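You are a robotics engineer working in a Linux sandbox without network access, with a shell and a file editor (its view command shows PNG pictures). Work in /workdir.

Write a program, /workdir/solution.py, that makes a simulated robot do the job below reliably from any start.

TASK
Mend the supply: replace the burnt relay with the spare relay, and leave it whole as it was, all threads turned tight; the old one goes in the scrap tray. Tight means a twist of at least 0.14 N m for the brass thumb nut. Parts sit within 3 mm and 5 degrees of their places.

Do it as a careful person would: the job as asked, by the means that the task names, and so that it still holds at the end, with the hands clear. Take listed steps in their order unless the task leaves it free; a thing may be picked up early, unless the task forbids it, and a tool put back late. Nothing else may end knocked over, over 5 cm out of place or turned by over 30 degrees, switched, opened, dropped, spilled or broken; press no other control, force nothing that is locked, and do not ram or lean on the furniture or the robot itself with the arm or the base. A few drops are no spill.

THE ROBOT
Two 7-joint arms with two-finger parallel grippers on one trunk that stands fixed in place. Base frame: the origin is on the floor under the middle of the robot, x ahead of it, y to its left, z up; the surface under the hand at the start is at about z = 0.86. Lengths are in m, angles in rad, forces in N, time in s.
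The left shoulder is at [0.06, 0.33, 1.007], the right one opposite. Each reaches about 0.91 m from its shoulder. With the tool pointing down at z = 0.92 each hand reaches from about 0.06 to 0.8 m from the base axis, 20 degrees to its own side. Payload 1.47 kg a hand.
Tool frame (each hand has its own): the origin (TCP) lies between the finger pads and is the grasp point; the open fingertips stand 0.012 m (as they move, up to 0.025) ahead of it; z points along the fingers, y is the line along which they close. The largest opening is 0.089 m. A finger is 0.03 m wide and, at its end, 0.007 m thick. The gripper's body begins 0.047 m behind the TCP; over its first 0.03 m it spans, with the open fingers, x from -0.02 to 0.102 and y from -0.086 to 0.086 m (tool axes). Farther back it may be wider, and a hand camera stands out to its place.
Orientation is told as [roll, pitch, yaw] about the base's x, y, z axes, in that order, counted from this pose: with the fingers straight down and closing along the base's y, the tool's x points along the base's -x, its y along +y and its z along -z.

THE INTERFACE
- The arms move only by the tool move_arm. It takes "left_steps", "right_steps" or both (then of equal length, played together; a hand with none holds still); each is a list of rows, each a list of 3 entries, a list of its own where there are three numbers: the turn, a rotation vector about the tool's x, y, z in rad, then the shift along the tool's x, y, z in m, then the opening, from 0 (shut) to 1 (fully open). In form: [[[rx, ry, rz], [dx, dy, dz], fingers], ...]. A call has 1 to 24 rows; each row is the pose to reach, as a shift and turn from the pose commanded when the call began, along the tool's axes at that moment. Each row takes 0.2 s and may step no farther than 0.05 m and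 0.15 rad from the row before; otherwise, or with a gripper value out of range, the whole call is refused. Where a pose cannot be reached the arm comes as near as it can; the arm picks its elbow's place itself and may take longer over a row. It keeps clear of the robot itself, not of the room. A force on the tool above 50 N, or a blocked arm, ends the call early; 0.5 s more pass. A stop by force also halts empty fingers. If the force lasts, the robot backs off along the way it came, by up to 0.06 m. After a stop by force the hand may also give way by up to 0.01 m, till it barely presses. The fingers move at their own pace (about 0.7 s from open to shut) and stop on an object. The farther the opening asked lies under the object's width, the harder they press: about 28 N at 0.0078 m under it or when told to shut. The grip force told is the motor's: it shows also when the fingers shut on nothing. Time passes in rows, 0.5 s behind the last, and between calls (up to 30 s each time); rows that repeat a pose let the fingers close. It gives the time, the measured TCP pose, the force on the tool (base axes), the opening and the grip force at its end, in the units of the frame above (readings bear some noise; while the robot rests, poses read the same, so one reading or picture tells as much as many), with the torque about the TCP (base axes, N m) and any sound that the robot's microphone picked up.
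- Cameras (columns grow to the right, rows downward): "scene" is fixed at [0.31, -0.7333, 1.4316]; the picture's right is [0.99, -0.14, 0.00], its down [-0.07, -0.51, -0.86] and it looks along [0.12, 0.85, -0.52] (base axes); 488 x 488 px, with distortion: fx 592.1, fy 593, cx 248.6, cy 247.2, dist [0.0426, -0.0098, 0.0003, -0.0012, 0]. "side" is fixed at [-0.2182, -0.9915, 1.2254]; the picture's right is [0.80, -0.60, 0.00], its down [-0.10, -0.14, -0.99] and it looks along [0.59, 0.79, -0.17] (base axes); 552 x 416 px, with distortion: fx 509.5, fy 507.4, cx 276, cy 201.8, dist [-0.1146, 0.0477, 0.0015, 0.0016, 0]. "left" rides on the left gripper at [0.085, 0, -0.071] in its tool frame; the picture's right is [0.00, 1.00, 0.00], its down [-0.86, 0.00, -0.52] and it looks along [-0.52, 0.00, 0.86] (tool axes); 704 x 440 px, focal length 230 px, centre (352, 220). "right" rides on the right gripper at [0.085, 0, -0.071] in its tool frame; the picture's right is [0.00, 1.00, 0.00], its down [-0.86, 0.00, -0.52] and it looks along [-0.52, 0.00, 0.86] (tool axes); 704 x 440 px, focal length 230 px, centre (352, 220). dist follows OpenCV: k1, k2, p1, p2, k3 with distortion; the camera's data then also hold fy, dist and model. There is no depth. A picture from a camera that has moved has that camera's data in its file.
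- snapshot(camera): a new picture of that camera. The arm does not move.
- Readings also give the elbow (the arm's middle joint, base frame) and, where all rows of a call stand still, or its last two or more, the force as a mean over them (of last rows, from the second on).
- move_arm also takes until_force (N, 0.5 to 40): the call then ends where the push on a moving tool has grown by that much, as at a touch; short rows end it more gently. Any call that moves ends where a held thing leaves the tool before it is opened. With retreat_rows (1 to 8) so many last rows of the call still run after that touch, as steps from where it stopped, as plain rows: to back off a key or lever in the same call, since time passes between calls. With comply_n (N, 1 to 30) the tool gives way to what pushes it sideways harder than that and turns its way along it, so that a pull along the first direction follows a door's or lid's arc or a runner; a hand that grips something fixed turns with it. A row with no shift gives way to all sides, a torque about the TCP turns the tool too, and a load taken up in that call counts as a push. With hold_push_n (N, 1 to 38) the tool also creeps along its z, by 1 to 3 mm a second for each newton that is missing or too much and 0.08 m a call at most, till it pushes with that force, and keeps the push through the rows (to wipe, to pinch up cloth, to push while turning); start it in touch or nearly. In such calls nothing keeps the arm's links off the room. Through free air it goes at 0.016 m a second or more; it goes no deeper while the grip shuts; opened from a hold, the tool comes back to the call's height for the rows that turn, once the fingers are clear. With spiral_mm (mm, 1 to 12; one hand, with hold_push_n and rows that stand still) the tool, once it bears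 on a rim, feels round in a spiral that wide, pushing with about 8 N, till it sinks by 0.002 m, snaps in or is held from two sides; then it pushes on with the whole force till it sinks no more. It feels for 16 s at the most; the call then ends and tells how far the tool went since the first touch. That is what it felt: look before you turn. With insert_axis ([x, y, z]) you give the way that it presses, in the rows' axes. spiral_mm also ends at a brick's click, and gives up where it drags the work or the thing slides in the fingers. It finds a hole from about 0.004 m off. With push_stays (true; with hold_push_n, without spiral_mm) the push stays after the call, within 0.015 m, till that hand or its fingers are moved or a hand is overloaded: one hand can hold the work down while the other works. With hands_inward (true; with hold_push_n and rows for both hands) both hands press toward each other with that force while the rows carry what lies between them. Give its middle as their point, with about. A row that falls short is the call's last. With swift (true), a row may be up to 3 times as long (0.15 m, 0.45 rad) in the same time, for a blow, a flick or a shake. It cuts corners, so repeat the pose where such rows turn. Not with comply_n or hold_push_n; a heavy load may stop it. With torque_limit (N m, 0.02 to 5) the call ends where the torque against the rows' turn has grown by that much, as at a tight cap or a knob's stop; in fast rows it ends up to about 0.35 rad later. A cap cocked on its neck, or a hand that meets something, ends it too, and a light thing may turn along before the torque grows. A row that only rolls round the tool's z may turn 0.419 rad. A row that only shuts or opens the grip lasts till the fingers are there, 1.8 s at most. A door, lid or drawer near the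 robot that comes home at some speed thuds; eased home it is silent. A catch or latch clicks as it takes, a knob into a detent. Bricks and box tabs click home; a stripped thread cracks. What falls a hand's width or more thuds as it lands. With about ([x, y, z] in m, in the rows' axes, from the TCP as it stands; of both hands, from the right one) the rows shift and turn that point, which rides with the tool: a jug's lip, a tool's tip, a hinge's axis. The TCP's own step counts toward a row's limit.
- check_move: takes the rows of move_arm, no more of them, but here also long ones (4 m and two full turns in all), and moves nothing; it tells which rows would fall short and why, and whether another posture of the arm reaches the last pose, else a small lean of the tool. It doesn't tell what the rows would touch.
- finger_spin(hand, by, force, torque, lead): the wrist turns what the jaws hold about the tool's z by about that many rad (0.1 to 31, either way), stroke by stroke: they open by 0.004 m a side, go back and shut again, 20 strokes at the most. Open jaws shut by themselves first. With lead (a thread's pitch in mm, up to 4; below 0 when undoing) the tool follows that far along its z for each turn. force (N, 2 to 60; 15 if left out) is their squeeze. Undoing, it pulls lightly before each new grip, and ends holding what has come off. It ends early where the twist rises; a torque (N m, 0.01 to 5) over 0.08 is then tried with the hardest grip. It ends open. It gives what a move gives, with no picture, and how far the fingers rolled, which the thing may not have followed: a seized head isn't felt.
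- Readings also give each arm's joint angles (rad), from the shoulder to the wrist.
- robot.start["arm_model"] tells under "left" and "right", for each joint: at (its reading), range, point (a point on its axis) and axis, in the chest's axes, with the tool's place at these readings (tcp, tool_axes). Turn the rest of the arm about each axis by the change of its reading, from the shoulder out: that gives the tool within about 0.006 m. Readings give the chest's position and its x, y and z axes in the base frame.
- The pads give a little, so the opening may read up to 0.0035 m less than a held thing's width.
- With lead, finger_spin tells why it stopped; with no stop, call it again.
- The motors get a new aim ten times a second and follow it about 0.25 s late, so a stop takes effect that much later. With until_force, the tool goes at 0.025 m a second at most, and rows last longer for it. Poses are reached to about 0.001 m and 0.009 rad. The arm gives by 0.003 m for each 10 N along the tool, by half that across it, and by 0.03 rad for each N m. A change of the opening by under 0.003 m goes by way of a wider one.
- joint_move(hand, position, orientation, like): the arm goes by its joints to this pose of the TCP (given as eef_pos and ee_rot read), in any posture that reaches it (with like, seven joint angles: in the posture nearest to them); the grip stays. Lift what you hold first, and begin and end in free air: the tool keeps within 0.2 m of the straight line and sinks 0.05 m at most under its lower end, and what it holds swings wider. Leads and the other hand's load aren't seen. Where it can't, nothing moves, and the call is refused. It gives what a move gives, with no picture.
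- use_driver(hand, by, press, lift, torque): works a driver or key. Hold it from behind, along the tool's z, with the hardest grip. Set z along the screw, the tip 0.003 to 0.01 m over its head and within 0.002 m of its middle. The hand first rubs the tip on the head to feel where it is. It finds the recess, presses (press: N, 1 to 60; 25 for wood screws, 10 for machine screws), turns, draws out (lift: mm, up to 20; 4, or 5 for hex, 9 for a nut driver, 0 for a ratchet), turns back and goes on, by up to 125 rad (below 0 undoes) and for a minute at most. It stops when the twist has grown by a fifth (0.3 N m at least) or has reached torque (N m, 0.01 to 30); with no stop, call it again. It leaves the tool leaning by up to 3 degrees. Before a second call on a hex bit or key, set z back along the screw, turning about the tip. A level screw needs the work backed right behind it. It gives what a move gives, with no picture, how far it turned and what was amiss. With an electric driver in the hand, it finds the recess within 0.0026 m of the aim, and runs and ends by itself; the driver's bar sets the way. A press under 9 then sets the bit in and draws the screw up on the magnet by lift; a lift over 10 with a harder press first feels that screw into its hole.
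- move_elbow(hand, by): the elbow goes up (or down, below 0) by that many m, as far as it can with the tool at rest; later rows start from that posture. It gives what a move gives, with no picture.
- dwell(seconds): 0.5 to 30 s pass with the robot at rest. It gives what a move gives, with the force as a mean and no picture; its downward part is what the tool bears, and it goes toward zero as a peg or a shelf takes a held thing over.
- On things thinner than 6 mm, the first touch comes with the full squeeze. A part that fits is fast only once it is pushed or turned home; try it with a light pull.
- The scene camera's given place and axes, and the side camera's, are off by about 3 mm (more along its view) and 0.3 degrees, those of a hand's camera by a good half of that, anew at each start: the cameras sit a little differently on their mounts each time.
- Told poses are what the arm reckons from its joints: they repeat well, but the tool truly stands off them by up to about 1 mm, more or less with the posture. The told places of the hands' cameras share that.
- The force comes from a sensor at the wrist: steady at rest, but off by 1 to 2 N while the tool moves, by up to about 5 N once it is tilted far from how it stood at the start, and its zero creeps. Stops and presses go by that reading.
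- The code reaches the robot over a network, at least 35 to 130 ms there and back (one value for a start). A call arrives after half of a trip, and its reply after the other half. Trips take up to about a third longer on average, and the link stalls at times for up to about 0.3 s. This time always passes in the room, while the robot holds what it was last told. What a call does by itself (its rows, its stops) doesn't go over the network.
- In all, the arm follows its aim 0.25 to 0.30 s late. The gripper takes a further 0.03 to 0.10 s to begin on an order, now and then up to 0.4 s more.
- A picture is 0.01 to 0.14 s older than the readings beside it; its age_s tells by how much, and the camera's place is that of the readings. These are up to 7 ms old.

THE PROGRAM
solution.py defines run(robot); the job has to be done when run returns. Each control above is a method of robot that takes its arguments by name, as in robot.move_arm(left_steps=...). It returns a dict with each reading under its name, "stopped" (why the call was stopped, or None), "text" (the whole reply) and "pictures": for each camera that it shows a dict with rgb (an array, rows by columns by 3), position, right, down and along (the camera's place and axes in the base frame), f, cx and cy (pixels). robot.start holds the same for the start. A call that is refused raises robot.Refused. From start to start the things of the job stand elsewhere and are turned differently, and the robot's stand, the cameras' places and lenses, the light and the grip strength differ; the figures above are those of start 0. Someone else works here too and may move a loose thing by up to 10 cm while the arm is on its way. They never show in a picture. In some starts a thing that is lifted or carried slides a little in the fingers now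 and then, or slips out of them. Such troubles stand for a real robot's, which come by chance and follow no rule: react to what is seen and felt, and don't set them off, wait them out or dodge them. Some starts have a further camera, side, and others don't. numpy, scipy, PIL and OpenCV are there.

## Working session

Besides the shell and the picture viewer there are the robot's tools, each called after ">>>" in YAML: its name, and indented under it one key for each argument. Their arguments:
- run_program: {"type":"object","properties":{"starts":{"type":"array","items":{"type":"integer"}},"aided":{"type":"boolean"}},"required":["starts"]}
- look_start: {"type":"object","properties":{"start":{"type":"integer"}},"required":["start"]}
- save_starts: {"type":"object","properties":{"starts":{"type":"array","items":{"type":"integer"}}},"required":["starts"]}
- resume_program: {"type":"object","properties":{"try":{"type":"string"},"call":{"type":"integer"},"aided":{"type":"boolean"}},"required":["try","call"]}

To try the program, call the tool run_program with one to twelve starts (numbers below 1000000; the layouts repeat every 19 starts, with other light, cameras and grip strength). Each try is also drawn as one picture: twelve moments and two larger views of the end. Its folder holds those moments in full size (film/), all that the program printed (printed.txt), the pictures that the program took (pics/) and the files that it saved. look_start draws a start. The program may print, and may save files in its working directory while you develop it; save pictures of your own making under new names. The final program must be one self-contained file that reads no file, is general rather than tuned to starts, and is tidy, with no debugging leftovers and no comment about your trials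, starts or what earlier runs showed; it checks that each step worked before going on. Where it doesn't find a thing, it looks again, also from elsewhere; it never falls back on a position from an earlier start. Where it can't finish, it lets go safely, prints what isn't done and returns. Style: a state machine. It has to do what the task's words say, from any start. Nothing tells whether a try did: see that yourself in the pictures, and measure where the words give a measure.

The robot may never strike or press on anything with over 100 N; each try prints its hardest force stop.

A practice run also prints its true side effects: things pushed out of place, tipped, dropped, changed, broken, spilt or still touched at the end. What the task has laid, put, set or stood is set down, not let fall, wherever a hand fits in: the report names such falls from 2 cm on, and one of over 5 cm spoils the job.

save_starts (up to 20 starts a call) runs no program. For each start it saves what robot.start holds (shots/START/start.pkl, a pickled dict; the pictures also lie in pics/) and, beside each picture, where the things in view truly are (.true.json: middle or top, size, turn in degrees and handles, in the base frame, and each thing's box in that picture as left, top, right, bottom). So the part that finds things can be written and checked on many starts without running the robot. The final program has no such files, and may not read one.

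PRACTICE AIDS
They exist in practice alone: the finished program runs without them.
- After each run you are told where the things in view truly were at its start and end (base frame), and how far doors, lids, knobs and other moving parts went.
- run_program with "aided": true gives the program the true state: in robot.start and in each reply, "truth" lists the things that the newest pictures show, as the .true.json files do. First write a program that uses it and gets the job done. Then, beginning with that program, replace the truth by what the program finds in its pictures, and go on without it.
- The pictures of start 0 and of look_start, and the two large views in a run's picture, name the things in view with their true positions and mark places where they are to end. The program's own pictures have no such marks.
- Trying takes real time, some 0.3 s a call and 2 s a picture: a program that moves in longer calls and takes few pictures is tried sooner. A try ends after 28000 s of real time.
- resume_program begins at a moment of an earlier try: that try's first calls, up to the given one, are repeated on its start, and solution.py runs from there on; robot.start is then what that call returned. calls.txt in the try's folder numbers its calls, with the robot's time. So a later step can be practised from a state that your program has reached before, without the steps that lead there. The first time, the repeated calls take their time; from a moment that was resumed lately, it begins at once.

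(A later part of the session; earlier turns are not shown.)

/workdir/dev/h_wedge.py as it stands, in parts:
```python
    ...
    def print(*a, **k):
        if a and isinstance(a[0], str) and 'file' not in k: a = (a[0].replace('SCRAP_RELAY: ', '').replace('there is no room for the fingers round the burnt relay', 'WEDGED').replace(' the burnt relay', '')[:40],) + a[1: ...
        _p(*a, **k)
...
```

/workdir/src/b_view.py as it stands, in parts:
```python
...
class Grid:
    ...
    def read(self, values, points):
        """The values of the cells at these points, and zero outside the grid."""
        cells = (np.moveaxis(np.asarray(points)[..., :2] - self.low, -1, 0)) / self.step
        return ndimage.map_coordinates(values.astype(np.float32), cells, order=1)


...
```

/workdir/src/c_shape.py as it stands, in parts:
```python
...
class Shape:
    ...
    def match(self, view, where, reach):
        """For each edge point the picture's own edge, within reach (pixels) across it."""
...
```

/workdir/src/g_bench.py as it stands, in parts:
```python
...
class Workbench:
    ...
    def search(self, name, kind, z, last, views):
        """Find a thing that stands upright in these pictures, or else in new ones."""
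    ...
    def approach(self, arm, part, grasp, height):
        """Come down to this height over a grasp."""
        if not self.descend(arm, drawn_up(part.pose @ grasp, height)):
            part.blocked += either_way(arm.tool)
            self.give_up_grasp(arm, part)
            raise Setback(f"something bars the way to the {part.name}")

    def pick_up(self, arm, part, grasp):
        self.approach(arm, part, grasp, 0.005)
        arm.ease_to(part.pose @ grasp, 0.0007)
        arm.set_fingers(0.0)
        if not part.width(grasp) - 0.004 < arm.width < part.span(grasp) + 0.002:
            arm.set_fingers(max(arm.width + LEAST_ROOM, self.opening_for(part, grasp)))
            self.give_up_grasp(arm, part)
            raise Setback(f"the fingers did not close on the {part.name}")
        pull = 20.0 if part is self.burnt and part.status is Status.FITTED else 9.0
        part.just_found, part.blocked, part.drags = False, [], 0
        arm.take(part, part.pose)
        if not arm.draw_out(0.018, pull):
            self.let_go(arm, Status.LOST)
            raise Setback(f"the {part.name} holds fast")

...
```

```bash
cd /workdir; cat src/c_shape.py; cat dev/t_drag.py
```

```text
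# ---------------------------------------------------------------- edge models

# How the colour changes from a part's edge outward.  An edge may have up to three such tones.
BRIGHTER = np.array([0.58, 0.58, 0.58])
BLUER = np.array([-0.65, -0.15, 0.80])
WARMER = np.array([0.85, 0.10, -0.50])
LESS_BLUE = np.array([0.45, 0.00, -0.90])
GREENER = np.array([-0.40, 0.80, 0.40])
GLARING = -0.6 * BRIGHTER
EITHER_SHADE = np.resize([BRIGHTER, -BRIGHTER], (3, 3))
UP = np.array([0.0, 0.0, 1.0])

# A point on an edge: its tangent, the normals of the two faces that meet there, the way
# out of the part, the change of colour that way, and its weight where both faces show.
Edge = namedtuple("Edge", "point tangent face_a face_b outward tone crease")
# A pose, the share of its edges that the picture bears out, how many edge points are in
# sight, and how far the place may be off in its least certain level direction.
Fit = namedtuple("Fit", "pose support seen doubt")


def contrast(change, tones):
    """How well changes of colour agree with the ones that are looked for."""
    return np.max([np.einsum("...c,...c", change, tones[..., k, :]) for k in range(3)], axis=0)


def rectangle(size, x=0.0, y=0.0):
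    return np.array([(1, -1), (1, 1), (-1, 1), (-1, -1)]) * size[:2] / 2 + (x, y)


def circle(radius, count):
    angles = np.arange(count) * 2 * math.pi / count
    return radius * np.stack([np.cos(angles), np.sin(angles)], -1)


def spread(start, end, spacing):
    count = max(1, round(float(np.linalg.norm(end - start)) / spacing))
    return [start + (end - start) * (k + 1) / (count + 1) for k in range(count)]


def ring(outline, z, spacing, tone, crease=0.0, facing=UP):
    """The edges round a level face: counter-clockwise for a solid, clockwise for a hole."""
    outline = raised(outline, z)
    edges = []
    for start, end in zip(outline, np.roll(outline, -1, 0)):
        tangent = (end - start) / np.linalg.norm(end - start)
        side = np.cross(tangent, UP)
        edges += [Edge(point, tangent, facing, side, side, tone, crease)
                  for point in spread(start, end, spacing)]
    return edges


def bore(radius, z, facing):
    """The rim of a dark round hole."""
    rim = ring(circle(radius, 12)[::-1], z, 1.0, -BRIGHTER, 1.5, facing)
    return [edge._replace(face_b=facing) for edge in rim]


def prism(outline, low, high, spacing, tone, crease=0.0):
    edges = ring(outline, high, spacing, tone, crease)
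    edges += ring(outline, low, spacing, tone, crease, -UP)
    sides = [edge.outward for edge in ring(outline, low, 1.0, tone)]
    for k, corner in enumerate(outline):
        edges += [Edge(point, UP, sides[k - 1], sides[k], sides[k - 1] + sides[k], tone, crease)
                  for point in spread(np.append(corner, low), np.append(corner, high), spacing)]
    return edges


class Shape:
    """A part's edges, its middle, the corners on which it may rest, and blocks that hide edges.

    The creases of a shaded one show only because its faces catch the light differently.
    """

    def __init__(self, edges, height, corners=None, blocks=None, round_=False, shaded=False):
        edges = [edge._replace(tone=np.resize(edge.tone, (3, 3))) for edge in edges]
        self.edges = Edge(*map(np.array, zip(*edges)))
        self.centre = np.array([0.0, 0.0, height])
        self.corners = np.vstack([self.edges.point, np.zeros(3)]) if corners is None else corners
        self.blocks, self.round, self.shaded = blocks, round_, shaded
        self.radius = float(np.linalg.norm(self.edges.point - self.centre, axis=1).max())

    def bottom(self, where):
        return float(carry(where, self.corners)[:, 2].min())

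    def lie(self, quarters, spin):
        """How it rests on the origin when spun about its axis and then tipped toward -x."""
        turned = pose(turn=(0, -quarters * math.pi / 2, 0)) @ level(0, 0, 0, spin)
        return shifted(turned, *-carry(turned, self.centre)[:2], -self.bottom(turned))

    def settled(self, where):
        """A fitted pose without its small errors of tilt and height, if the part lies flat."""
        middle, (x, y, z) = carry(where, self.centre), where[:3, 2]
        if self.round:
            quarters = 2 * math.atan2(math.hypot(x, y), z) / math.pi
            where = level(0, 0, 0, math.atan2(-y, -x)) @ self.lie(quarters, 0.0)
        up = where[2, :3]
        if np.linalg.norm(up - np.round(up)) * self.radius < 0.002:
            where = where @ pose(turn=np.cross(np.round(up), up))
        where = shifted(where, *(middle - carry(where, self.centre)))
        sunk = BENCH - self.bottom(where)
        return shifted(where, z=sunk) if abs(sunk) < 0.003 else where

    def moved(self, where, shift, turn):
        """The pose shifted, and turned about the part's middle, by the base's axes."""
        if self.round:
            turn = turn - (turn @ where[:3, 2]) * where[:3, 2]
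        middle = carry(where, self.centre)
        return pose(middle + shift, turn) @ shifted(where, *-middle)

    def outline(self, view, where):
        """The edges in sight: points, pixels, outward normals, tones and weights."""
        edges = self.edges
        eye = carry(inverse(where), view.camera[:3, 3])
        front_a, front_b = ((face * (eye - edges.point)).sum(1) > 0
                            for face in (edges.face_a, edges.face_b))
        weight = np.where(front_a & front_b, edges.crease, 1.0 * (front_a | front_b))
        tones = np.where((front_a & front_b & self.shaded)[:, None, None], EITHER_SHADE, edges.tone)
        if self.blocks:     # a mere outline does not show in front of the part's own body either
            enter = entries(edges.point, eye, self.blocks)
            weight[(enter > np.where(edges.crease > 0, 0.0, -np.inf)).any(0)] = 0
        weight[view.hides(carry(where, edges.point))] = 0
        pixels, ahead, outside = (view.project(carry(where, edges.point + 1e-4 * step))
                                  for step in (0, edges.tangent, edges.outward))
        normals = (ahead - pixels)[:, ::-1] * (1, -1)
        normals *= np.sign((normals * (outside - pixels)).sum(1))[:, None]
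        normals /= np.linalg.norm(normals, axis=1)[:, None] + 1e-12
        keep = (weight > 0) & view.sees(pixels) & view.sees(pixels + 1.5 * normals)
        return edges.point[keep], pixels[keep], normals[keep], tones[keep], weight[keep]

    def match(self, view, where, reach):
        """For each edge point the picture's own edge, within reach (pixels) across it."""
        points, pixels, normals, tones, weight = self.outline(view, where)
        steps = np.arange(-reach - 1.0, reach + 1.01, 0.5)
        across = pixels[:, None] + steps[:, None] * normals[:, None]
        along = (normals[:, ::-1] * (1, -1))[:, None]
        colours = sum(sample(view.rgb, across + k * along) for k in (-0.8, 0, 0.8)) / 3
        slope = contrast(colours[:, 2:] - colours[:, :-2], tones[:, None])
        slope /= colours.mean((1, 2))[:, None] + 0.25
        before, middle, after = slope[:, :-2], slope[:, 1:-1], slope[:, 2:]
        peaks = np.where((middle >= before) & (middle > after), middle, 0.0)
        best = np.argmax(peaks * np.exp(-0.5 * (steps[2:-2] / reach) ** 2), 1)
        before, middle, after, strength = (values[np.arange(len(best)), best]
                                           for values in (before, middle, after, peaks))
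        fine = (after - before) / np.maximum(2 * middle - before - after, 1e-6) / 4
        offset = steps[2:-2][best] + np.clip(fine, -0.5, 0.5)
        trust = np.clip((strength - 0.015) / 0.03, 0, 1)
        return points, pixels + offset[:, None] * normals, normals, weight, trust, offset

    def judge(self, views, where):
        borne, seen, firmness = 0.0, 1e-9, np.zeros((2, 2))
        for view in views:
            points, _, normals, weight, trust, offset = self.match(view, where, 2.5)
            good = weight * trust * np.clip(2 - np.abs(offset) / 0.8, 0, 1)
            points = carry(where, points)
            gain = np.stack([((view.project(points + step) - view.project(points)) * normals).sum(1)
                             for step in 1e-3 * np.eye(3)[:2]], -1) / 1e-3
            borne, seen = borne + good.sum(), seen + weight.sum()
            firmness += gain.T @ (gain * good[:, None])
        doubt = 1 / math.sqrt(max(np.linalg.eigvalsh(firmness)[0], 1.0))
        return Fit(where, borne / seen, seen, doubt)

    def misfit(self, view, matches, where):
        """The weighted distances (pixels) of the model's edges from their matches."""
        points, found, normals, weight, trust, _ = matches
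        error = ((view.project(carry(where, points)) - found) * normals).sum(1)
        return np.sqrt(weight * trust * 0.5 * np.log1p(error * error / 0.5)) * np.sign(error)

    def fit(self, views, where, play):
        """Refine a pose.  play is how far it may be off, along and about the base's axes."""
        change = np.zeros(6)

        def changed(amount):
            return self.moved(where, *(amount * play).reshape(2, 3))

        def residuals(amount):
            trial = changed(amount)
            misfits = [self.misfit(view, match, trial) for view, match in zip(views, matches)]
            return np.concatenate(misfits + [amount])

        for reach in (3.0, 2.0, 1.5):
            matches = [self.match(view, changed(change), reach) for view in views]
            change = least_squares(residuals, change, method="lm", max_nfev=60).x
        return self.judge(views, changed(change))

    def search(self, views, where, radius, swing):
        """The best pose on a grid of level shifts (up to radius) and turns (up to swing)."""
        step = 1.3 * min(view.pixel_size(where[:3, 3]) for view in views)
        line = np.arange(-round(radius / step), round(radius / step) + 1) * step
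        shifts = np.array([(x, y, 0) for x, y in product(line, line)
                           if math.hypot(x, y) <= radius + step])
        turns = math.ceil(swing / min(0.12, 1.3 * step / self.radius))
        if self.round and tilt_of(where) < 0.1:
            swing = turns = 0
        best = (-np.inf, where)
        for turn in np.linspace(-swing, swing, 2 * turns + 1):
            turned, score, seen = self.moved(where, 0, turn * UP), 0.0, 5.0
            for view in views:
                points, _, normals, tones, weight = self.outline(view, turned)
                pixels = view.project(carry(turned, points) + shifts[:, None])
                score += np.tanh(contrast(view.slope(pixels, normals), tones) / 0.08) @ weight
                seen += weight.sum()
            k = int(np.argmax(score))
            if score[k] / seen > best[0]:
                best = (score[k] / seen, shifted(turned, *shifts[k]))
        return best[1]


SLOTS = [rectangle(np.array([0.003, 0.028]), side * x, y)
         for side in (-1, 1) for x in (0.02, 0.03, 0.04, 0.05) for y in (-0.036, 0.036)]
COVER_SHAPE = Shape(
    [edge for slot in SLOTS for edge in ring(slot[::-1], COVER[2], 0.0056, -BRIGHTER, 0.3)],
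    COVER[2], corners(*block(COVER)), [block(np.add(HANDLE, 0.002), z=COVER[2])])
HANDLE_SHAPE = Shape(
    prism(rectangle(np.array(HANDLE) - 0.001), 0.0045, 0.0223, 0.004, BRIGHTER), 0.013)
CASE_SHAPE = Shape(
    ring(rectangle(np.array(CASE)), CASE[2], 0.005, WARMER, 0.2)
    + ring(rectangle(np.array(CASE) - 2 * WALL)[::-1], CASE[2], 0.007, LESS_BLUE, 0.7), CASE[2])
SPARE_SHAPE, BURNT_SHAPE = (
    Shape(prism(rectangle(np.array(RELAY) - 0.0004), PINS, RELAY[2], 0.003, tones, 0.7), 0.024,
          shaded=True)
    for tones in ([BLUER, GLARING], [BRIGHTER, BLUER + GREENER, GLARING]))
NUT_SHAPE = Shape(
    prism(circle(NUT_RADIUS - 0.0002, 28), COLLAR, NUT_HEIGHT, 0.003, [BLUER, GLARING])
    + prism(circle(COLLAR_RADIUS, 16), 0.0, COLLAR, 0.003, [BLUER, GLARING])
    + bore(0.0025, NUT_HEIGHT, UP) + bore(0.0033, 0.0, -UP), 0.0075, round_=True,
    blocks=[block((*np.abs(corner), 0.0084), z=0.0043) for corner in circle(0.0208, 20)[1:5]])
TRAY_SHAPE = Shape(     # its rim, but for the rounded corners
    [edge for edge in ring(rectangle(np.array(TRAY)), TRAY[2], 0.006, GREENER)
     if np.abs(edge.point[:2]).sum() < (TRAY[0] + TRAY[1]) / 2 - 0.012], TRAY[2])

# How far a pose may be off, along and about the base's axes.
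ON_A_LEVEL = (0.01, 0.01, 1e-6, 1e-6, 1e-6, 0.2)
NEARLY_LEVEL = (0.01, 0.01, 0.003, 0.01, 0.01, 0.2)
ANY_WAY = (0.01, 0.01, 0.01, 0.2, 0.2, 0.2)


def calibrate(shape, views, where):
    """Where a hand's camera truly sits, from pictures of one part at several turns; or None."""
    play = np.array([0.003] * 3 + [0.006] * 3 + [0.01, 0.01, 0.003, 0.003, 0.05])

    def mount(amount):
        return pose(*(amount * play)[:6].reshape(2, 3))

    def apparent(view, amount):
        """Where the part seems to stand as long as the camera's told place is believed."""
        x, y, *turn = (amount * play)[6:]
        return view.camera @ inverse(view.camera @ mount(amount)) @ where @ pose((x, y, 0), turn)

    def residuals(amount):
        return np.concatenate([shape.misfit(view, match, apparent(view, amount))
                               for view, match in matches] + [amount])

    def first_fit(view):
        guesses = (shape.search([view], shifted(where, z=z), 0.015, 0.06)
                   for z in np.linspace(-0.006, 0.006, 5))
        return max((shape.fit([view], guess, ANY_WAY) for guess in guesses),
                   key=lambda fit: fit.support)

    fits, amount = [first_fit(view) for view in views], np.zeros(len(play))
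    for _ in range(3):
        matches = [(view, shape.match(view, fit.pose, 1.5))
                   for view, fit in zip(views, fits) if fit.support > 0.65 and fit.seen > 50]
        if len(matches) < 3:
            return None
        amount = least_squares(residuals, amount, method="lm").x
        fits = [shape.judge([view], apparent(view, amount)) for view in views]
    return mount(amount) if np.abs(amount[:6]).max() < 4 else None
import sys,glob,time
for _f in sorted(glob.glob('/workdir/src/*.py'))+['/workdir/dev/wrap.py']: exec(compile(open(_f).read(),_f,'exec'))
Part.drags=0
for a in sys.argv[1:]:
    run,call=a.split(':')
    d,_,_,_=_load(open(f'/workdir/runs/{run}/state_{call}.txt').read(),None); job=Job.__new__(Job); job.__dict__.update(d)
    part=job.burnt if job.burnt.status is not Status.SCRAPPED else job.spare
    S=inverse(job.supply)
    for k in range(3):
        t=time.time(); arm,g=job.choose_grasp(part,job.places_in_tray(part)); c=job.clearance(part,part.pose@g,g)
        print(a,'at',np.round(1000*carry(S,part.centre)),'q',part.quarters,'yaw',round(math.degrees(yaw_of(S@part.pose))),f'clear {1000*c:.1f}',f'{time.time()-t:.1f}s')
        if c>0.0015: break
        t=time.time(); part.pose=job.way_out(part)@part.pose; print(f'   way {time.time()-t:.1f}s')
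```

```bash
cd /workdir; cat src/d_find.py
```

```text
# -------------------------------------------------------------- finding parts

AREA = ((0.15, -0.75), (0.95, 0.60))    # the part of the room that is searched
RELAY_BODY = block(np.subtract(RELAY, PINS * UP), z=PINS)


def hue(rgb):
    """Red less green and green less blue, each against the brightness."""
    total = rgb.sum(-1) / 3 + 0.08
    return (rgb[..., 0] - rgb[..., 1]) / total, (rgb[..., 1] - rgb[..., 2]) / total


def is_orange(rgb):
    red, yellow = hue(rgb)
    least = np.clip(0.46 - 0.3 * rgb[..., 0], 0.0, 0.22)        # in strong light it looks yellow
    return (red > least) & (yellow > 0.22) & (red < 2.2 * yellow) & (rgb[..., 0] > 0.25)


def is_brass(rgb):
    red, yellow = hue(rgb)
    return (yellow > 0.25) & (red < 0.9 * yellow) & (red > -0.15)


def is_red(rgb):
    red, yellow = hue(rgb)
    return (red > 0.6) & (yellow < 0.3 * red)


def is_green(rgb):
    red, yellow = hue(rgb)
    return (red < -0.15) & (yellow > 0.05)


def is_case(rgb):
    red, yellow = hue(rgb)
    return (red < -0.12) & (red + yellow < -0.25) | is_green(rgb)


def is_dark(rgb):
    """Darker than what lies round it, and more than a thin line."""
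    grey = rgb.mean(-1)
    return ndimage.binary_opening(grey < 0.75 * ndimage.grey_closing(grey, 21), iterations=2)


def is_scorched(rgb):
    red, yellow = hue(rgb)
    brown = (red > 0.04) & (yellow > -0.03) & (red > 0.4 * yellow) & (rgb[..., 2] < 0.45)
    return brown & ~is_red(rgb)


def patches(colour, height, least, most, closing=3):
    """A finder of the middles and long directions of a colour's patches, by their area in m^2."""
    def find(view, z):
        grid = Grid(*AREA, 0.002)
        rgb, valid = view.from_above(grid, z + height)
        mask = cv2.morphologyEx((colour(rgb) & valid).astype(np.uint8), cv2.MORPH_CLOSE,
                                np.ones((closing, closing), np.uint8))
        found = []
        for outline in cv2.findContours(mask, cv2.RETR_EXTERNAL, cv2.CHAIN_APPROX_NONE)[0]:
            area = (cv2.contourArea(outline) + len(outline) / 2) * grid.step ** 2
            if least < area < most:
                box = cv2.boxPoints(cv2.minAreaRect(outline))[:, ::-1] * grid.step + grid.low
                side = max(box[1] - box[0], box[2] - box[1], key=np.linalg.norm)
                found.append((area, *box.mean(0), math.atan2(side[1], side[0])))
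        return [patch[1:] for patch in sorted(found, reverse=True)[:8]]
    return find


def slot_patterns(view, z):
    """The places where the picture looks most like the cover's slots."""
    grid = Grid(*AREA, 0.002)
    rgb, valid = view.from_above(grid, z + COVER[2])
    grey = rgb.mean(2)
    closed = cv2.morphologyEx(grey, cv2.MORPH_CLOSE, np.ones((5, 5), np.uint8))
    lines = (np.minimum((closed - grey) / (closed + 0.15), 0.2) * valid).astype(np.float32)
    patch = Grid((-0.11, -0.11), (0.111, 0.111), grid.step).points
    peaks = []
    for yaw in np.arange(0, math.pi, 0.05):
        x = np.abs(patch @ (math.cos(yaw), math.sin(yaw)))
        y = np.abs(patch @ (-math.sin(yaw), math.cos(yaw)))
        field = (x < 0.072) & (y > 0.018) & (y < 0.054)
        slots = (np.clip(1.25 - np.abs(wrap(x, 0.01)) / 0.002, 0, 1)
                 * (np.abs(x - 0.035) < 0.02) * (np.abs(y - 0.036) < 0.014))
        pattern = (slots - slots[field].mean()) * field
        score = cv2.filter2D(lines, -1, pattern.astype(np.float32))
        cell = np.unravel_index(np.argmax(score), score.shape)
        peaks.append((score[cell], *grid.points[cell], yaw))
    return [peak[1:] for peak in sorted(peaks, reverse=True)[:4]]


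def pins_down(views, relay):
    """A relay's pose, turned end for end if that puts its pins where stripes are seen."""
    steps = np.linspace(-0.5, 0.5, 40)
    if abs(relay[2, 1]) < 0.7:      # lines along the two rows of pins
        stripes = 4
        lines = [[(x, stripes * PIN_PITCH * step) for step in steps] for x in PIN_ROWS]
    else:                           # the pins of a row hide one another: lines across its ends
        stripes = 1.5
        lines = [[(x + stripes * PIN_PITCH * step, end * PIN_PITCH) for step in steps]
                 for x in PIN_ROWS for end in (-1.5, 1.5)]
    wave = np.exp(2j * math.pi * stripes * steps) * np.hanning(len(steps)) * 2 / len(steps)

    def evidence(where):
        total = -float(SPARE_SHAPE.bottom(where) < BENCH - 0.003)
        for view, line in product(views, carry(where, raised(lines, PINS / 2))):
            pixels = view.project(line)
            hidden = view.among(view.things + [(where, [RELAY_BODY])]).hides(line)
            sharp = math.dist(pixels[0], pixels[-1]) > 2.75 * stripes
            if sharp and view.sees(pixels).all() and not hidden.any():
                colours = sample(view.rgb, pixels)
                total += abs(detrend(colours[:, 2]) @ wave) / (colours.mean() + 0.1) - 0.03
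        return total

    return max(relay, relay @ pose((0, 0, PINS + RELAY[2]), (math.pi, 0, 0)), key=evidence)


class Kind:
    """How a kind of part is found: by rough hints, and then by its edges."""

    def __init__(self, shape, hints, slack, swing, support, lies=()):
        self.shape, self.hints, self.slack, self.swing = shape, hints, slack, swing
        self.support, self.lies = support, [shape.lie(*lie) for lie in lies]

    def near(self, view, where, radius, swing, play=ON_A_LEVEL):
        """The part close to where it is thought to be, or None."""
        fit = self.shape.fit([view], self.shape.search([view], where, radius, swing), play)
        enough = fit.seen > 0.15 * len(self.shape.edges.point)
        return fit if enough and fit.support > self.support else None

    def anywhere(self, view, z):
        """All that looks like the part standing at this height."""
        fits = (self.near(view, level(x, y, z, yaw), self.slack, self.swing)
                for x, y, yaw in self.hints(view, z))
        return [fit for fit in fits if fit]

    def agreed(self, views, z):
        """The places at which at least two of the pictures show the part, best first."""
        found = [(fit, k) for k, view in enumerate(views) for fit in self.anywhere(view, z)]
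        found.sort(key=lambda entry: entry[0].doubt / entry[0].support ** 3)
        places = []
        for fit, _ in found:
            witnesses = {k for other, k in found if apart(other.pose, fit.pose) < 0.018}
            if len(witnesses) > 1 and all(apart(fit.pose, place) > 0.02 for place in places):
                places.append(fit.pose)
        return places

    def spots(self, views):
        """The points in space at which the hints in several pictures meet, surest first."""
        rays, z = [], BENCH + 0.02
        for view in views:
            eye = view.camera[:3, 3]
            ways = [(x, y, z + self.shape.centre[2]) - eye for x, y, _ in self.hints(view, z)]
            rays += [(eye, np.eye(3) - np.outer(way, way) / (way @ way)) for way in ways]

        def crossing(bundle):
            firmness = sum(across for _, across in bundle)
            if np.linalg.eigvalsh(firmness)[0] < 0.015:
                return np.zeros(3)
            return np.linalg.solve(firmness, sum(across @ eye for eye, across in bundle))

        def passing(point):
            return [(eye, across) for eye, across in rays
                    if np.linalg.norm(across @ (point - eye)) < 0.7 * self.slack]

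        spots = []
        bundles = [passing(crossing(pair)) for pair in combinations(rays, 2)]
        for bundle in sorted(bundles, key=len, reverse=True):
            spot = crossing(bundle) if len(bundle) > 1 else np.zeros(3)
            new = all(math.dist(spot, other) > 0.02 for other in spots)
            if new and -0.005 < spot[2] - BENCH < 0.105:
                spots.append(spot)
        return spots

    def lying_at(self, views, spot):
        """The best fit to pictures from several sides, whichever way up the part lies, or None.

        The spot is often too high, since the top of a part shows its colour best.
        """
        closer = [other for other in self.spots(views) if math.dist(other, spot) < 0.03]
        spot = min(closer, key=lambda other: math.dist(other, spot), default=spot)
        heights = max(spot[2], BENCH + 0.008) - np.arange(-0.005, 0.7 * self.shape.radius, 0.005)
        guesses = [shifted(lie, *((*spot[:2], z) - carry(lie, self.shape.centre)))
                   for lie in self.lies for z in heights]
        guesses = [guess for guess in guesses if self.shape.bottom(guess) > BENCH - 0.006]
        return self.best_of(views, guesses, 0.7 * self.slack, math.pi)

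    def best_of(self, views, guesses, radius, swing):
        def evidence(fit):
            return (fit.support - 0.4) * fit.seen

        shape = self.shape
        fits = [shape.fit(views, shape.search(views, guess, radius, swing), ANY_WAY)
                for guess in guesses]
        best = max((shape.fit(views, fit.pose, ANY_WAY) for fit in sorted(fits, key=evidence)[-4:]),
                   key=evidence)
        enough = best.seen > 0.4 * len(shape.edges.point)
        return best if enough and best.support > self.support else None


# How a part may lie: by how many quarter turns it is tipped, and its spin before that.
RELAY_LIES = [(0, 0)] + [(tip / 3, spin * math.pi / 4) for tip in (1, 2, 3) for spin in range(4)]
NUT_LIES = [(tip / 2, 0) for tip in range(5)]
COVER_LIES = [(0, 0)] + [(tip / 4, spin * math.pi / 4) for tip in (1, 2) for spin in range(4)]

THE_COVER = Kind(COVER_SHAPE, slot_patterns, 0.006, 0.04, 0.6)
THE_HANDLE = Kind(HANDLE_SHAPE, patches(is_dark, 0.013, 5e-4, 4e-3), 0.01, 0.3, 0.6, COVER_LIES)
THE_CASE = Kind(CASE_SHAPE, patches(is_case, 0.055, 0.008, 0.05, 7), 0.03, 0.3, 0.6)
THE_TRAY = Kind(TRAY_SHAPE, patches(is_red, 0.025, 0.005, 0.03), 0.02, 0.25, 0.5)
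THE_SPARE, THE_BURNT = (
    Kind(shape, patches(colour, 0.024, 2e-4, 3e-3), 0.012, math.pi / 2, 0.6, RELAY_LIES)
    for shape, colour in ((SPARE_SHAPE, is_orange), (BURNT_SHAPE, is_scorched)))
A_NUT = Kind(NUT_SHAPE, patches(is_brass, 0.0075, 5e-5, 1.2e-3), 0.01, 0.0, 0.5, NUT_LIES)


def by_slots(views, cover):
    """The cover's fit from its handle's pose, which tells little of the roll about the handle."""
    pivot = pose(HANDLE_SHAPE.centre)
    guesses = [cover @ pivot @ pose(turn=(roll, 0, 0)) @ inverse(pivot)
               for roll in np.linspace(-0.6, 0.6, 17)]
    return THE_COVER.best_of(views, guesses, 0.003, 0.05)


class BenchMap:
    """Where the bench is bare, from all the pictures that it has been given."""

    def __init__(self):
        self.grid = Grid(*AREA, 0.004)
        self.votes = np.zeros(self.grid.shape)

    def add(self, view, supply, leftmost):
        """Count the smooth stretch of bench colour that lies round the supply."""
        rgb, valid = view.from_above(self.grid, BENCH)
        rgb = cv2.GaussianBlur(rgb, (0, 0), 0.7)
        red, yellow = hue(rgb)
        brightness = np.log(rgb.mean(2) + 0.05)
        slope = sum(np.hypot(*np.gradient(layer)) for layer in (brightness, yellow))
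        plain = (valid & (np.abs(red) < 0.13) & (np.abs(yellow) < 0.2) & (slope < 0.05)
                 & (rgb.mean(2) > 0.35) & (self.grid.points[..., 1] < leftmost))
        labels, _ = ndimage.label(ndimage.binary_opening(plain, iterations=2))
        gaps = gap_to(supply, CASE, self.grid.points)
        front = carry(supply, corners(*block(CASE)))[:, 0].min()    # the floor shows only before it
        beside = (gaps > 0.02) & (gaps < 0.1) & (self.grid.points[..., 0] > front)
        counts = np.bincount(labels[beside], minlength=labels.max() + 1)
        bench = (counts > 150) & (np.bincount(labels.ravel()) > 600)
        bench[0] = False
        self.votes += bench[labels]

    def strike(self, place):
        """Give up a place that turned out not to be bare."""
        self.votes[gap_to(place, (0.03, 0.03), self.grid.points) == 0] = -np.inf

    def room(self):
        """For each cell, how far it is to the nearest one that is not known to be bare."""
        bare = self.votes >= 2
        widths = bare.sum(1)
        front_edge = np.flatnonzero(widths[:widths.argmax()] < 0.3 * widths.max()).max(initial=0)
        bare[:front_edge + 1] = False
        return ndimage.distance_transform_edt(np.pad(bare, 1))[1:-1, 1:-1] * self.grid.step


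def gap_to(where, size, points):
    """The level distance of points from a part's footprint."""
    yaw = yaw_of(where)
    axes = np.array([(math.cos(yaw), -math.sin(yaw)), (math.sin(yaw), math.cos(yaw))])
    local = (np.asarray(points)[..., :2] - where[:2, 3]) @ axes
    return np.linalg.norm(np.maximum(np.abs(local) - np.array(size[:2]) / 2, 0), axis=-1)
```

```bash
cd /workdir; ls runs | tail -50 | tr '\n' ' '; cat > /tmp/st.py <<'E'
import re,glob,sys,math
rows=[]
for f in sorted(glob.glob('/workdir/runs/04[0-8]*/log.txt')):
    L=open(f).read().split('\n')
    found=None
    for i,l in enumerate(L):
        if l.startswith('    locate'): found=l.split()[1]
        m=re.match(r'    grasp (\w+)( relay)? (\w+) \[(.*)\] clear (\S+)',l)
        if m and found==m.group(1):
            found=None
            o=None;w=None;res='ok';nears=[]
            for k in L[i+1:]:
                if k.startswith('==='): break
                if re.match(r'[A-Z_]+: ',k): res=k.split(': ')[1][:28]; break
                mm=re.search(r"'o': ([\d.]+)\}.* w=([\d.]+)",k)
                if mm:
                    if float(mm.group(1))==0 and w is None: w=float(mm.group(2))
                    elif w is None: o=float(mm.group(1))
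                mm=re.match(r'    near \w+ from \[(\S+) (\S+) \S+ yaw (\S+).*-> \[(\S+) (\S+) \S+ yaw (\S+).* s=(\S+)',k)
                if mm and w is None:
                    a=list(map(float,mm.groups())); nears.append(f"{1000*math.hypot(a[0]-a[3],a[1]-a[4]):.0f}mm/{a[6]}")
            rows.append((m.group(1),f.split('/')[3],m.group(5),o,w,res,nears))
for r in rows:
    if r[0]!='nut' and not r[5].startswith('there is no'): print(*r)
print([ (n) for r in rows if r[0]=='nut' for n in r[6]])
E
python3 /tmp/st.py | sed "s/the fingers did not close on/NOCLOSE/; s/something bars the way to th/BARS/; s/'//g"
```

```text
040_start89 041_start89 042_start89 043_start90 043_start91 043_start92 043_start93 043_start94 043_start95 043_start96 043_start97 044_start100 044_start101 044_start102 044_start103 044_start104 044_start105 044_start106 044_start107 044_start108 044_start109 044_start98 044_start99 045_start110 045_start111 045_start112 045_start113 045_start114 045_start115 045_start116 045_start117 045_start118 045_start119 045_start120 045_start121 046_start122 046_start123 046_start124 046_start125 046_start126 046_start127 046_start128 046_start129 047_start124 048_start130 048_start131 048_start132 048_start133 048_start134 048_start135 spare 040_start67 10.5 None 0.0281 the spare relay slipped out  [0mm/0.95]
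spare 040_start67 13.1 None 0.0414 ok [2mm/0.98, 1mm/0.99]
spare 040_start67 50.4 None 0.0281 ok [0mm/0.99, 0mm/0.97]
cover 040_start67 70.8 None 0.0141 ok [0mm/0.99]
cover 040_start84 31.4 None 0.014 ok [0mm/1.0, 0mm/1.0]
spare 040_start89 -1.4 None None BARS [1mm/1.0, 0mm/1.0]
spare 040_start89 -1.5 None None BARS [0mm/0.98, 1mm/0.97]
spare 040_start89 -1.4 None None BARS [1mm/1.0, 0mm/1.0]
spare 040_start89 -1.4 None None BARS [0mm/0.95, 0mm/0.98]
spare 041_start89 87.3 None 0.0285 ok [0mm/0.94, 1mm/0.97]
spare 043_start90 2.9 None 0.0213 ok [0mm/0.96]
spare 043_start90 86.6 None 0.0213 ok [0mm/0.99, 0mm/0.96]
spare 043_start91 13.1 None 0.0356 NOCLOSE [6mm/0.9, 2mm/0.8]
spare 043_start91 10.7 None 0.0 NOCLOSE [5mm/0.77, 1mm/0.83]
spare 043_start91 5.4 None None the spare relay has moved ou [2mm/0.73, 1mm/0.76]
burnt 043_start92 13.8 None 0.0211 ok [3mm/0.64]
spare 043_start92 8.6 None 0.0352 NOCLOSE []
spare 043_start92 10.6 None 0.0 NOCLOSE [9mm/0.65]
burnt 043_start93 1.0 None 0.0281 ok [5mm/0.89, 1mm/0.81]
spare 043_start93 14.5 None 0.0284 ok [0mm/0.94]
spare 043_start93 49.7 None 0.0213 ok [0mm/1.0, 0mm/1.0]
spare 043_start94 63.5 None 0.0279 the spare relay slipped out  [0mm/0.87, 1mm/0.81]
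spare 043_start94 2.3 None 0.0416 ok [1mm/1.0]
spare 043_start94 62.9 None 0.0279 ok [0mm/0.92, 1mm/0.89]
burnt 043_start95 9.3 None 0.0288 ok [1mm/0.85]
spare 043_start95 8.4 None 0.0417 ok [1mm/0.97, 0mm/1.0]
spare 043_start95 12.2 35.0 0.028 ok [2mm/0.99, 1mm/0.94]
burnt 043_start96 2.4 None 0.0395 ok [9mm/0.62]
spare 043_start96 4.7 None 0.0439 NOCLOSE [0mm/0.96, 0mm/0.84]
spare 043_start96 1.3 None 0.0447 NOCLOSE [1mm/0.95, 0mm/0.93]
spare 043_start96 -0.9 None 0.0208 ok [1mm/0.96, 0mm/0.94]
spare 043_start96 74.6 None 0.0281 ok [0mm/0.94, 0mm/0.89]
burnt 043_start97 14.2 None 0.0211 ok [5mm/0.71, 6mm/0.72]
spare 043_start97 15.1 None 0.028 ok [0mm/1.0]
cover 044_start100 30.1 None 0.0139 ok [0mm/1.0, 0mm/1.0]
cover 044_start101 30.1 None 0.014 ok [0mm/1.0, 0mm/1.0]
spare 044_start105 52.6 None 0.0281 ok [0mm/0.97, 0mm/0.9]
spare 044_start109 21.9 None 0.0283 the spare relay slipped out  [0mm/0.98, 0mm/0.95]
spare 044_start109 23.5 None 0.0281 ok [0mm/0.99, 0mm/0.97]
cover 044_start109 30.1 None 0.0139 ok [0mm/1.0, 0mm/0.99]
burnt 044_start98 28.1 None 0.0281 ok [1mm/0.83]
cover 044_start99 30.1 None 0.0141 ok [0mm/1.0, 0mm/1.0]
cover 046_start122 50.0 None 0.0141 ok [0mm/0.94]
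burnt 046_start122 -0.4 None None BARS []
burnt 046_start122 3.0 None 0.0412 the burnt relay slipped out  [1mm/0.78, 1mm/0.76]
burnt 046_start122 0.5 None 0.0359 NOCLOSE [1mm/0.75]
burnt 046_start122 -1.3 None None BARS [0mm/0.79, 1mm/0.84]
spare 046_start123 2.0 None 0.0279 ok [0mm/0.92, 0mm/1.0]
spare 046_start123 117.2 None 0.0279 the spare relay slipped out  [1mm/0.91, 1mm/0.85]
spare 046_start123 3.9 None 0.0279 ok [1mm/0.97, 0mm/0.99]
burnt 046_start124 -0.4 None None BARS [0mm/0.8]
burnt 046_start124 -0.1 None None BARS [0mm/0.8, 1mm/0.72]
burnt 046_start124 -0.3 None None BARS [0mm/0.85, 1mm/0.84]
burnt 046_start124 -0.0 None None BARS [0mm/0.88, 0mm/0.91]
spare 046_start125 7.5 None 0.0281 ok [0mm/0.94, 0mm/0.92]
spare 046_start125 56.6 None 0.0212 ok [0mm/1.0, 0mm/0.92]
spare 046_start126 8.6 None 0.0209 ok [0mm/1.0, 0mm/0.99]
burnt 046_start127 10.6 None 0.0211 ok [9mm/0.73]
spare 046_start127 2.8 None 0.0209 ok [0mm/1.0, 0mm/1.0]
burnt 046_start128 13.9 None 0.0211 ok [0mm/0.81, 0mm/0.8]
spare 046_start128 2.8 None 0.0279 ok [0mm/0.96, 0mm/0.93]
spare 046_start128 88.0 None 0.0 NOCLOSE [0mm/0.97, 0mm/0.96]
spare 046_start128 15.4 None 0.0279 ok [0mm/0.98, 1mm/0.89]
spare 046_start128 87.7 None 0.0211 ok [0mm/0.99, 0mm/0.98]
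spare 046_start129 5.7 None 0.0304 ok [1mm/0.93, 0mm/0.91]
spare 046_start129 47.8 None 0.0279 ok [1mm/1.0, 0mm/0.98]
burnt 048_start130 1.9 None 0.0281 ok [1mm/0.72, 1mm/0.77]
burnt 048_start130 6.0 None 0.0283 ok [0mm/0.78]
burnt 048_start130 3.3 None 0.0281 ok [0mm/0.85]
burnt 048_start130 6.8 None 0.0281 ok [1mm/0.86, 1mm/0.79]
burnt 048_start130 13.0 None 0.0416 ok [0mm/0.85, 1mm/0.74]
burnt 048_start130 6.8 None 0.0228 ok [0mm/0.82, 0mm/0.79]
burnt 048_start131 3.2 None 0.0211 ok [1mm/0.86, 0mm/0.88]
burnt 048_start131 15.0 None 0.0211 ok [1mm/0.83, 0mm/0.8]
burnt 048_start131 9.8 None 0.0211 ok [1mm/0.88]
burnt 048_start131 7.3 None 0.015 ok [0mm/0.87, 1mm/0.78]
burnt 048_start131 6.6 None 0.015 ok [0mm/0.93, 2mm/0.72]
burnt 048_start131 -0.2 None None ok []
burnt 048_start131 -0.2 None None ok []
burnt 048_start131 3.5 None 0.0133 ok [1mm/0.91, 1mm/0.69]
burnt 048_start132 17.5 None 0.0212 ok [0mm/0.81, 0mm/0.84]
burnt 048_start132 5.6 None 0.0416 ok [0mm/0.91, 1mm/0.85]
burnt 048_start132 14.4 None 0.0281 ok [0mm/0.9, 1mm/0.85]
burnt 048_start132 4.4 None 0.0369 ok [0mm/0.88, 0mm/0.78]
burnt 048_start132 0.7 None None ok []
burnt 048_start132 12.0 None 0.0352 ok [0mm/0.88, 2mm/0.85]
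burnt 048_start132 11.3 None 0.0413 ok [0mm/0.88, 2mm/0.76]
burnt 048_start132 14.6 None 0.0212 ok [2mm/0.8, 1mm/0.75]
burnt 048_start132 9.1 None 0.0281 ok [1mm/0.94, 0mm/0.82]
burnt 048_start133 2.1 None None ok [1mm/0.67, 4mm/0.7]
burnt 048_start133 3.7 None None ok [15mm/0.68, 2mm/0.69]
burnt 048_start133 2.1 None 0.0293 ok [0mm/0.66, 4mm/0.69]
burnt 048_start133 2.1 None 0.0437 ok [13mm/0.65, 13mm/0.72]
burnt 048_start133 0.8 None None ok []
burnt 048_start134 6.5 None 0.0416 ok [1mm/0.87, 1mm/0.8]
burnt 048_start134 4.4 None 0.0211 ok [0mm/0.98, 1mm/0.95]
burnt 048_start134 15.6 None 0.0211 ok [1mm/0.89]
burnt 048_start134 -1.0 None None ok []
burnt 048_start134 0.2 None None ok []
burnt 048_start134 -0.8 None None ok []
burnt 048_start134 8.5 None 0.0413 ok [1mm/0.65, 1mm/0.79]
burnt 048_start134 4.8 None 0.0224 ok [2mm/0.65]
burnt 048_start134 7.5 None 0.0253 ok [15mm/0.69, 1mm/0.66]
burnt 048_start134 6.6 None 0.0272 ok [6mm/0.68]
burnt 048_start134 -4.2 None None ok []
burnt 048_start134 3.8 None None ok [5mm/0.62]
burnt 048_start135 4.9 None None ok [1mm/0.69, 2mm/0.83]
burnt 048_start135 4.4 None 0.0232 ok [1mm/0.74, 2mm/0.77]
burnt 048_start135 2.2 None 0.0421 ok [1mm/0.83, 1mm/0.73]
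burnt 048_start135 3.7 None 0.0389 ok [7mm/0.64]
burnt 048_start135 2.1 None 0.0389 ok [1mm/0.75]
burnt 048_start135 12.3 None 0.0308 ok []
burnt 048_start135 2.8 None 0.0389 ok [2mm/0.83]
burnt 048_start135 4.3 None 0.0389 ok [1mm/0.85]
[0mm/0.89, 0mm/0.92, 0mm/1.0, 0mm/0.99, 0mm/0.95, 0mm/0.89, 1mm/0.93, 0mm/0.96]
```

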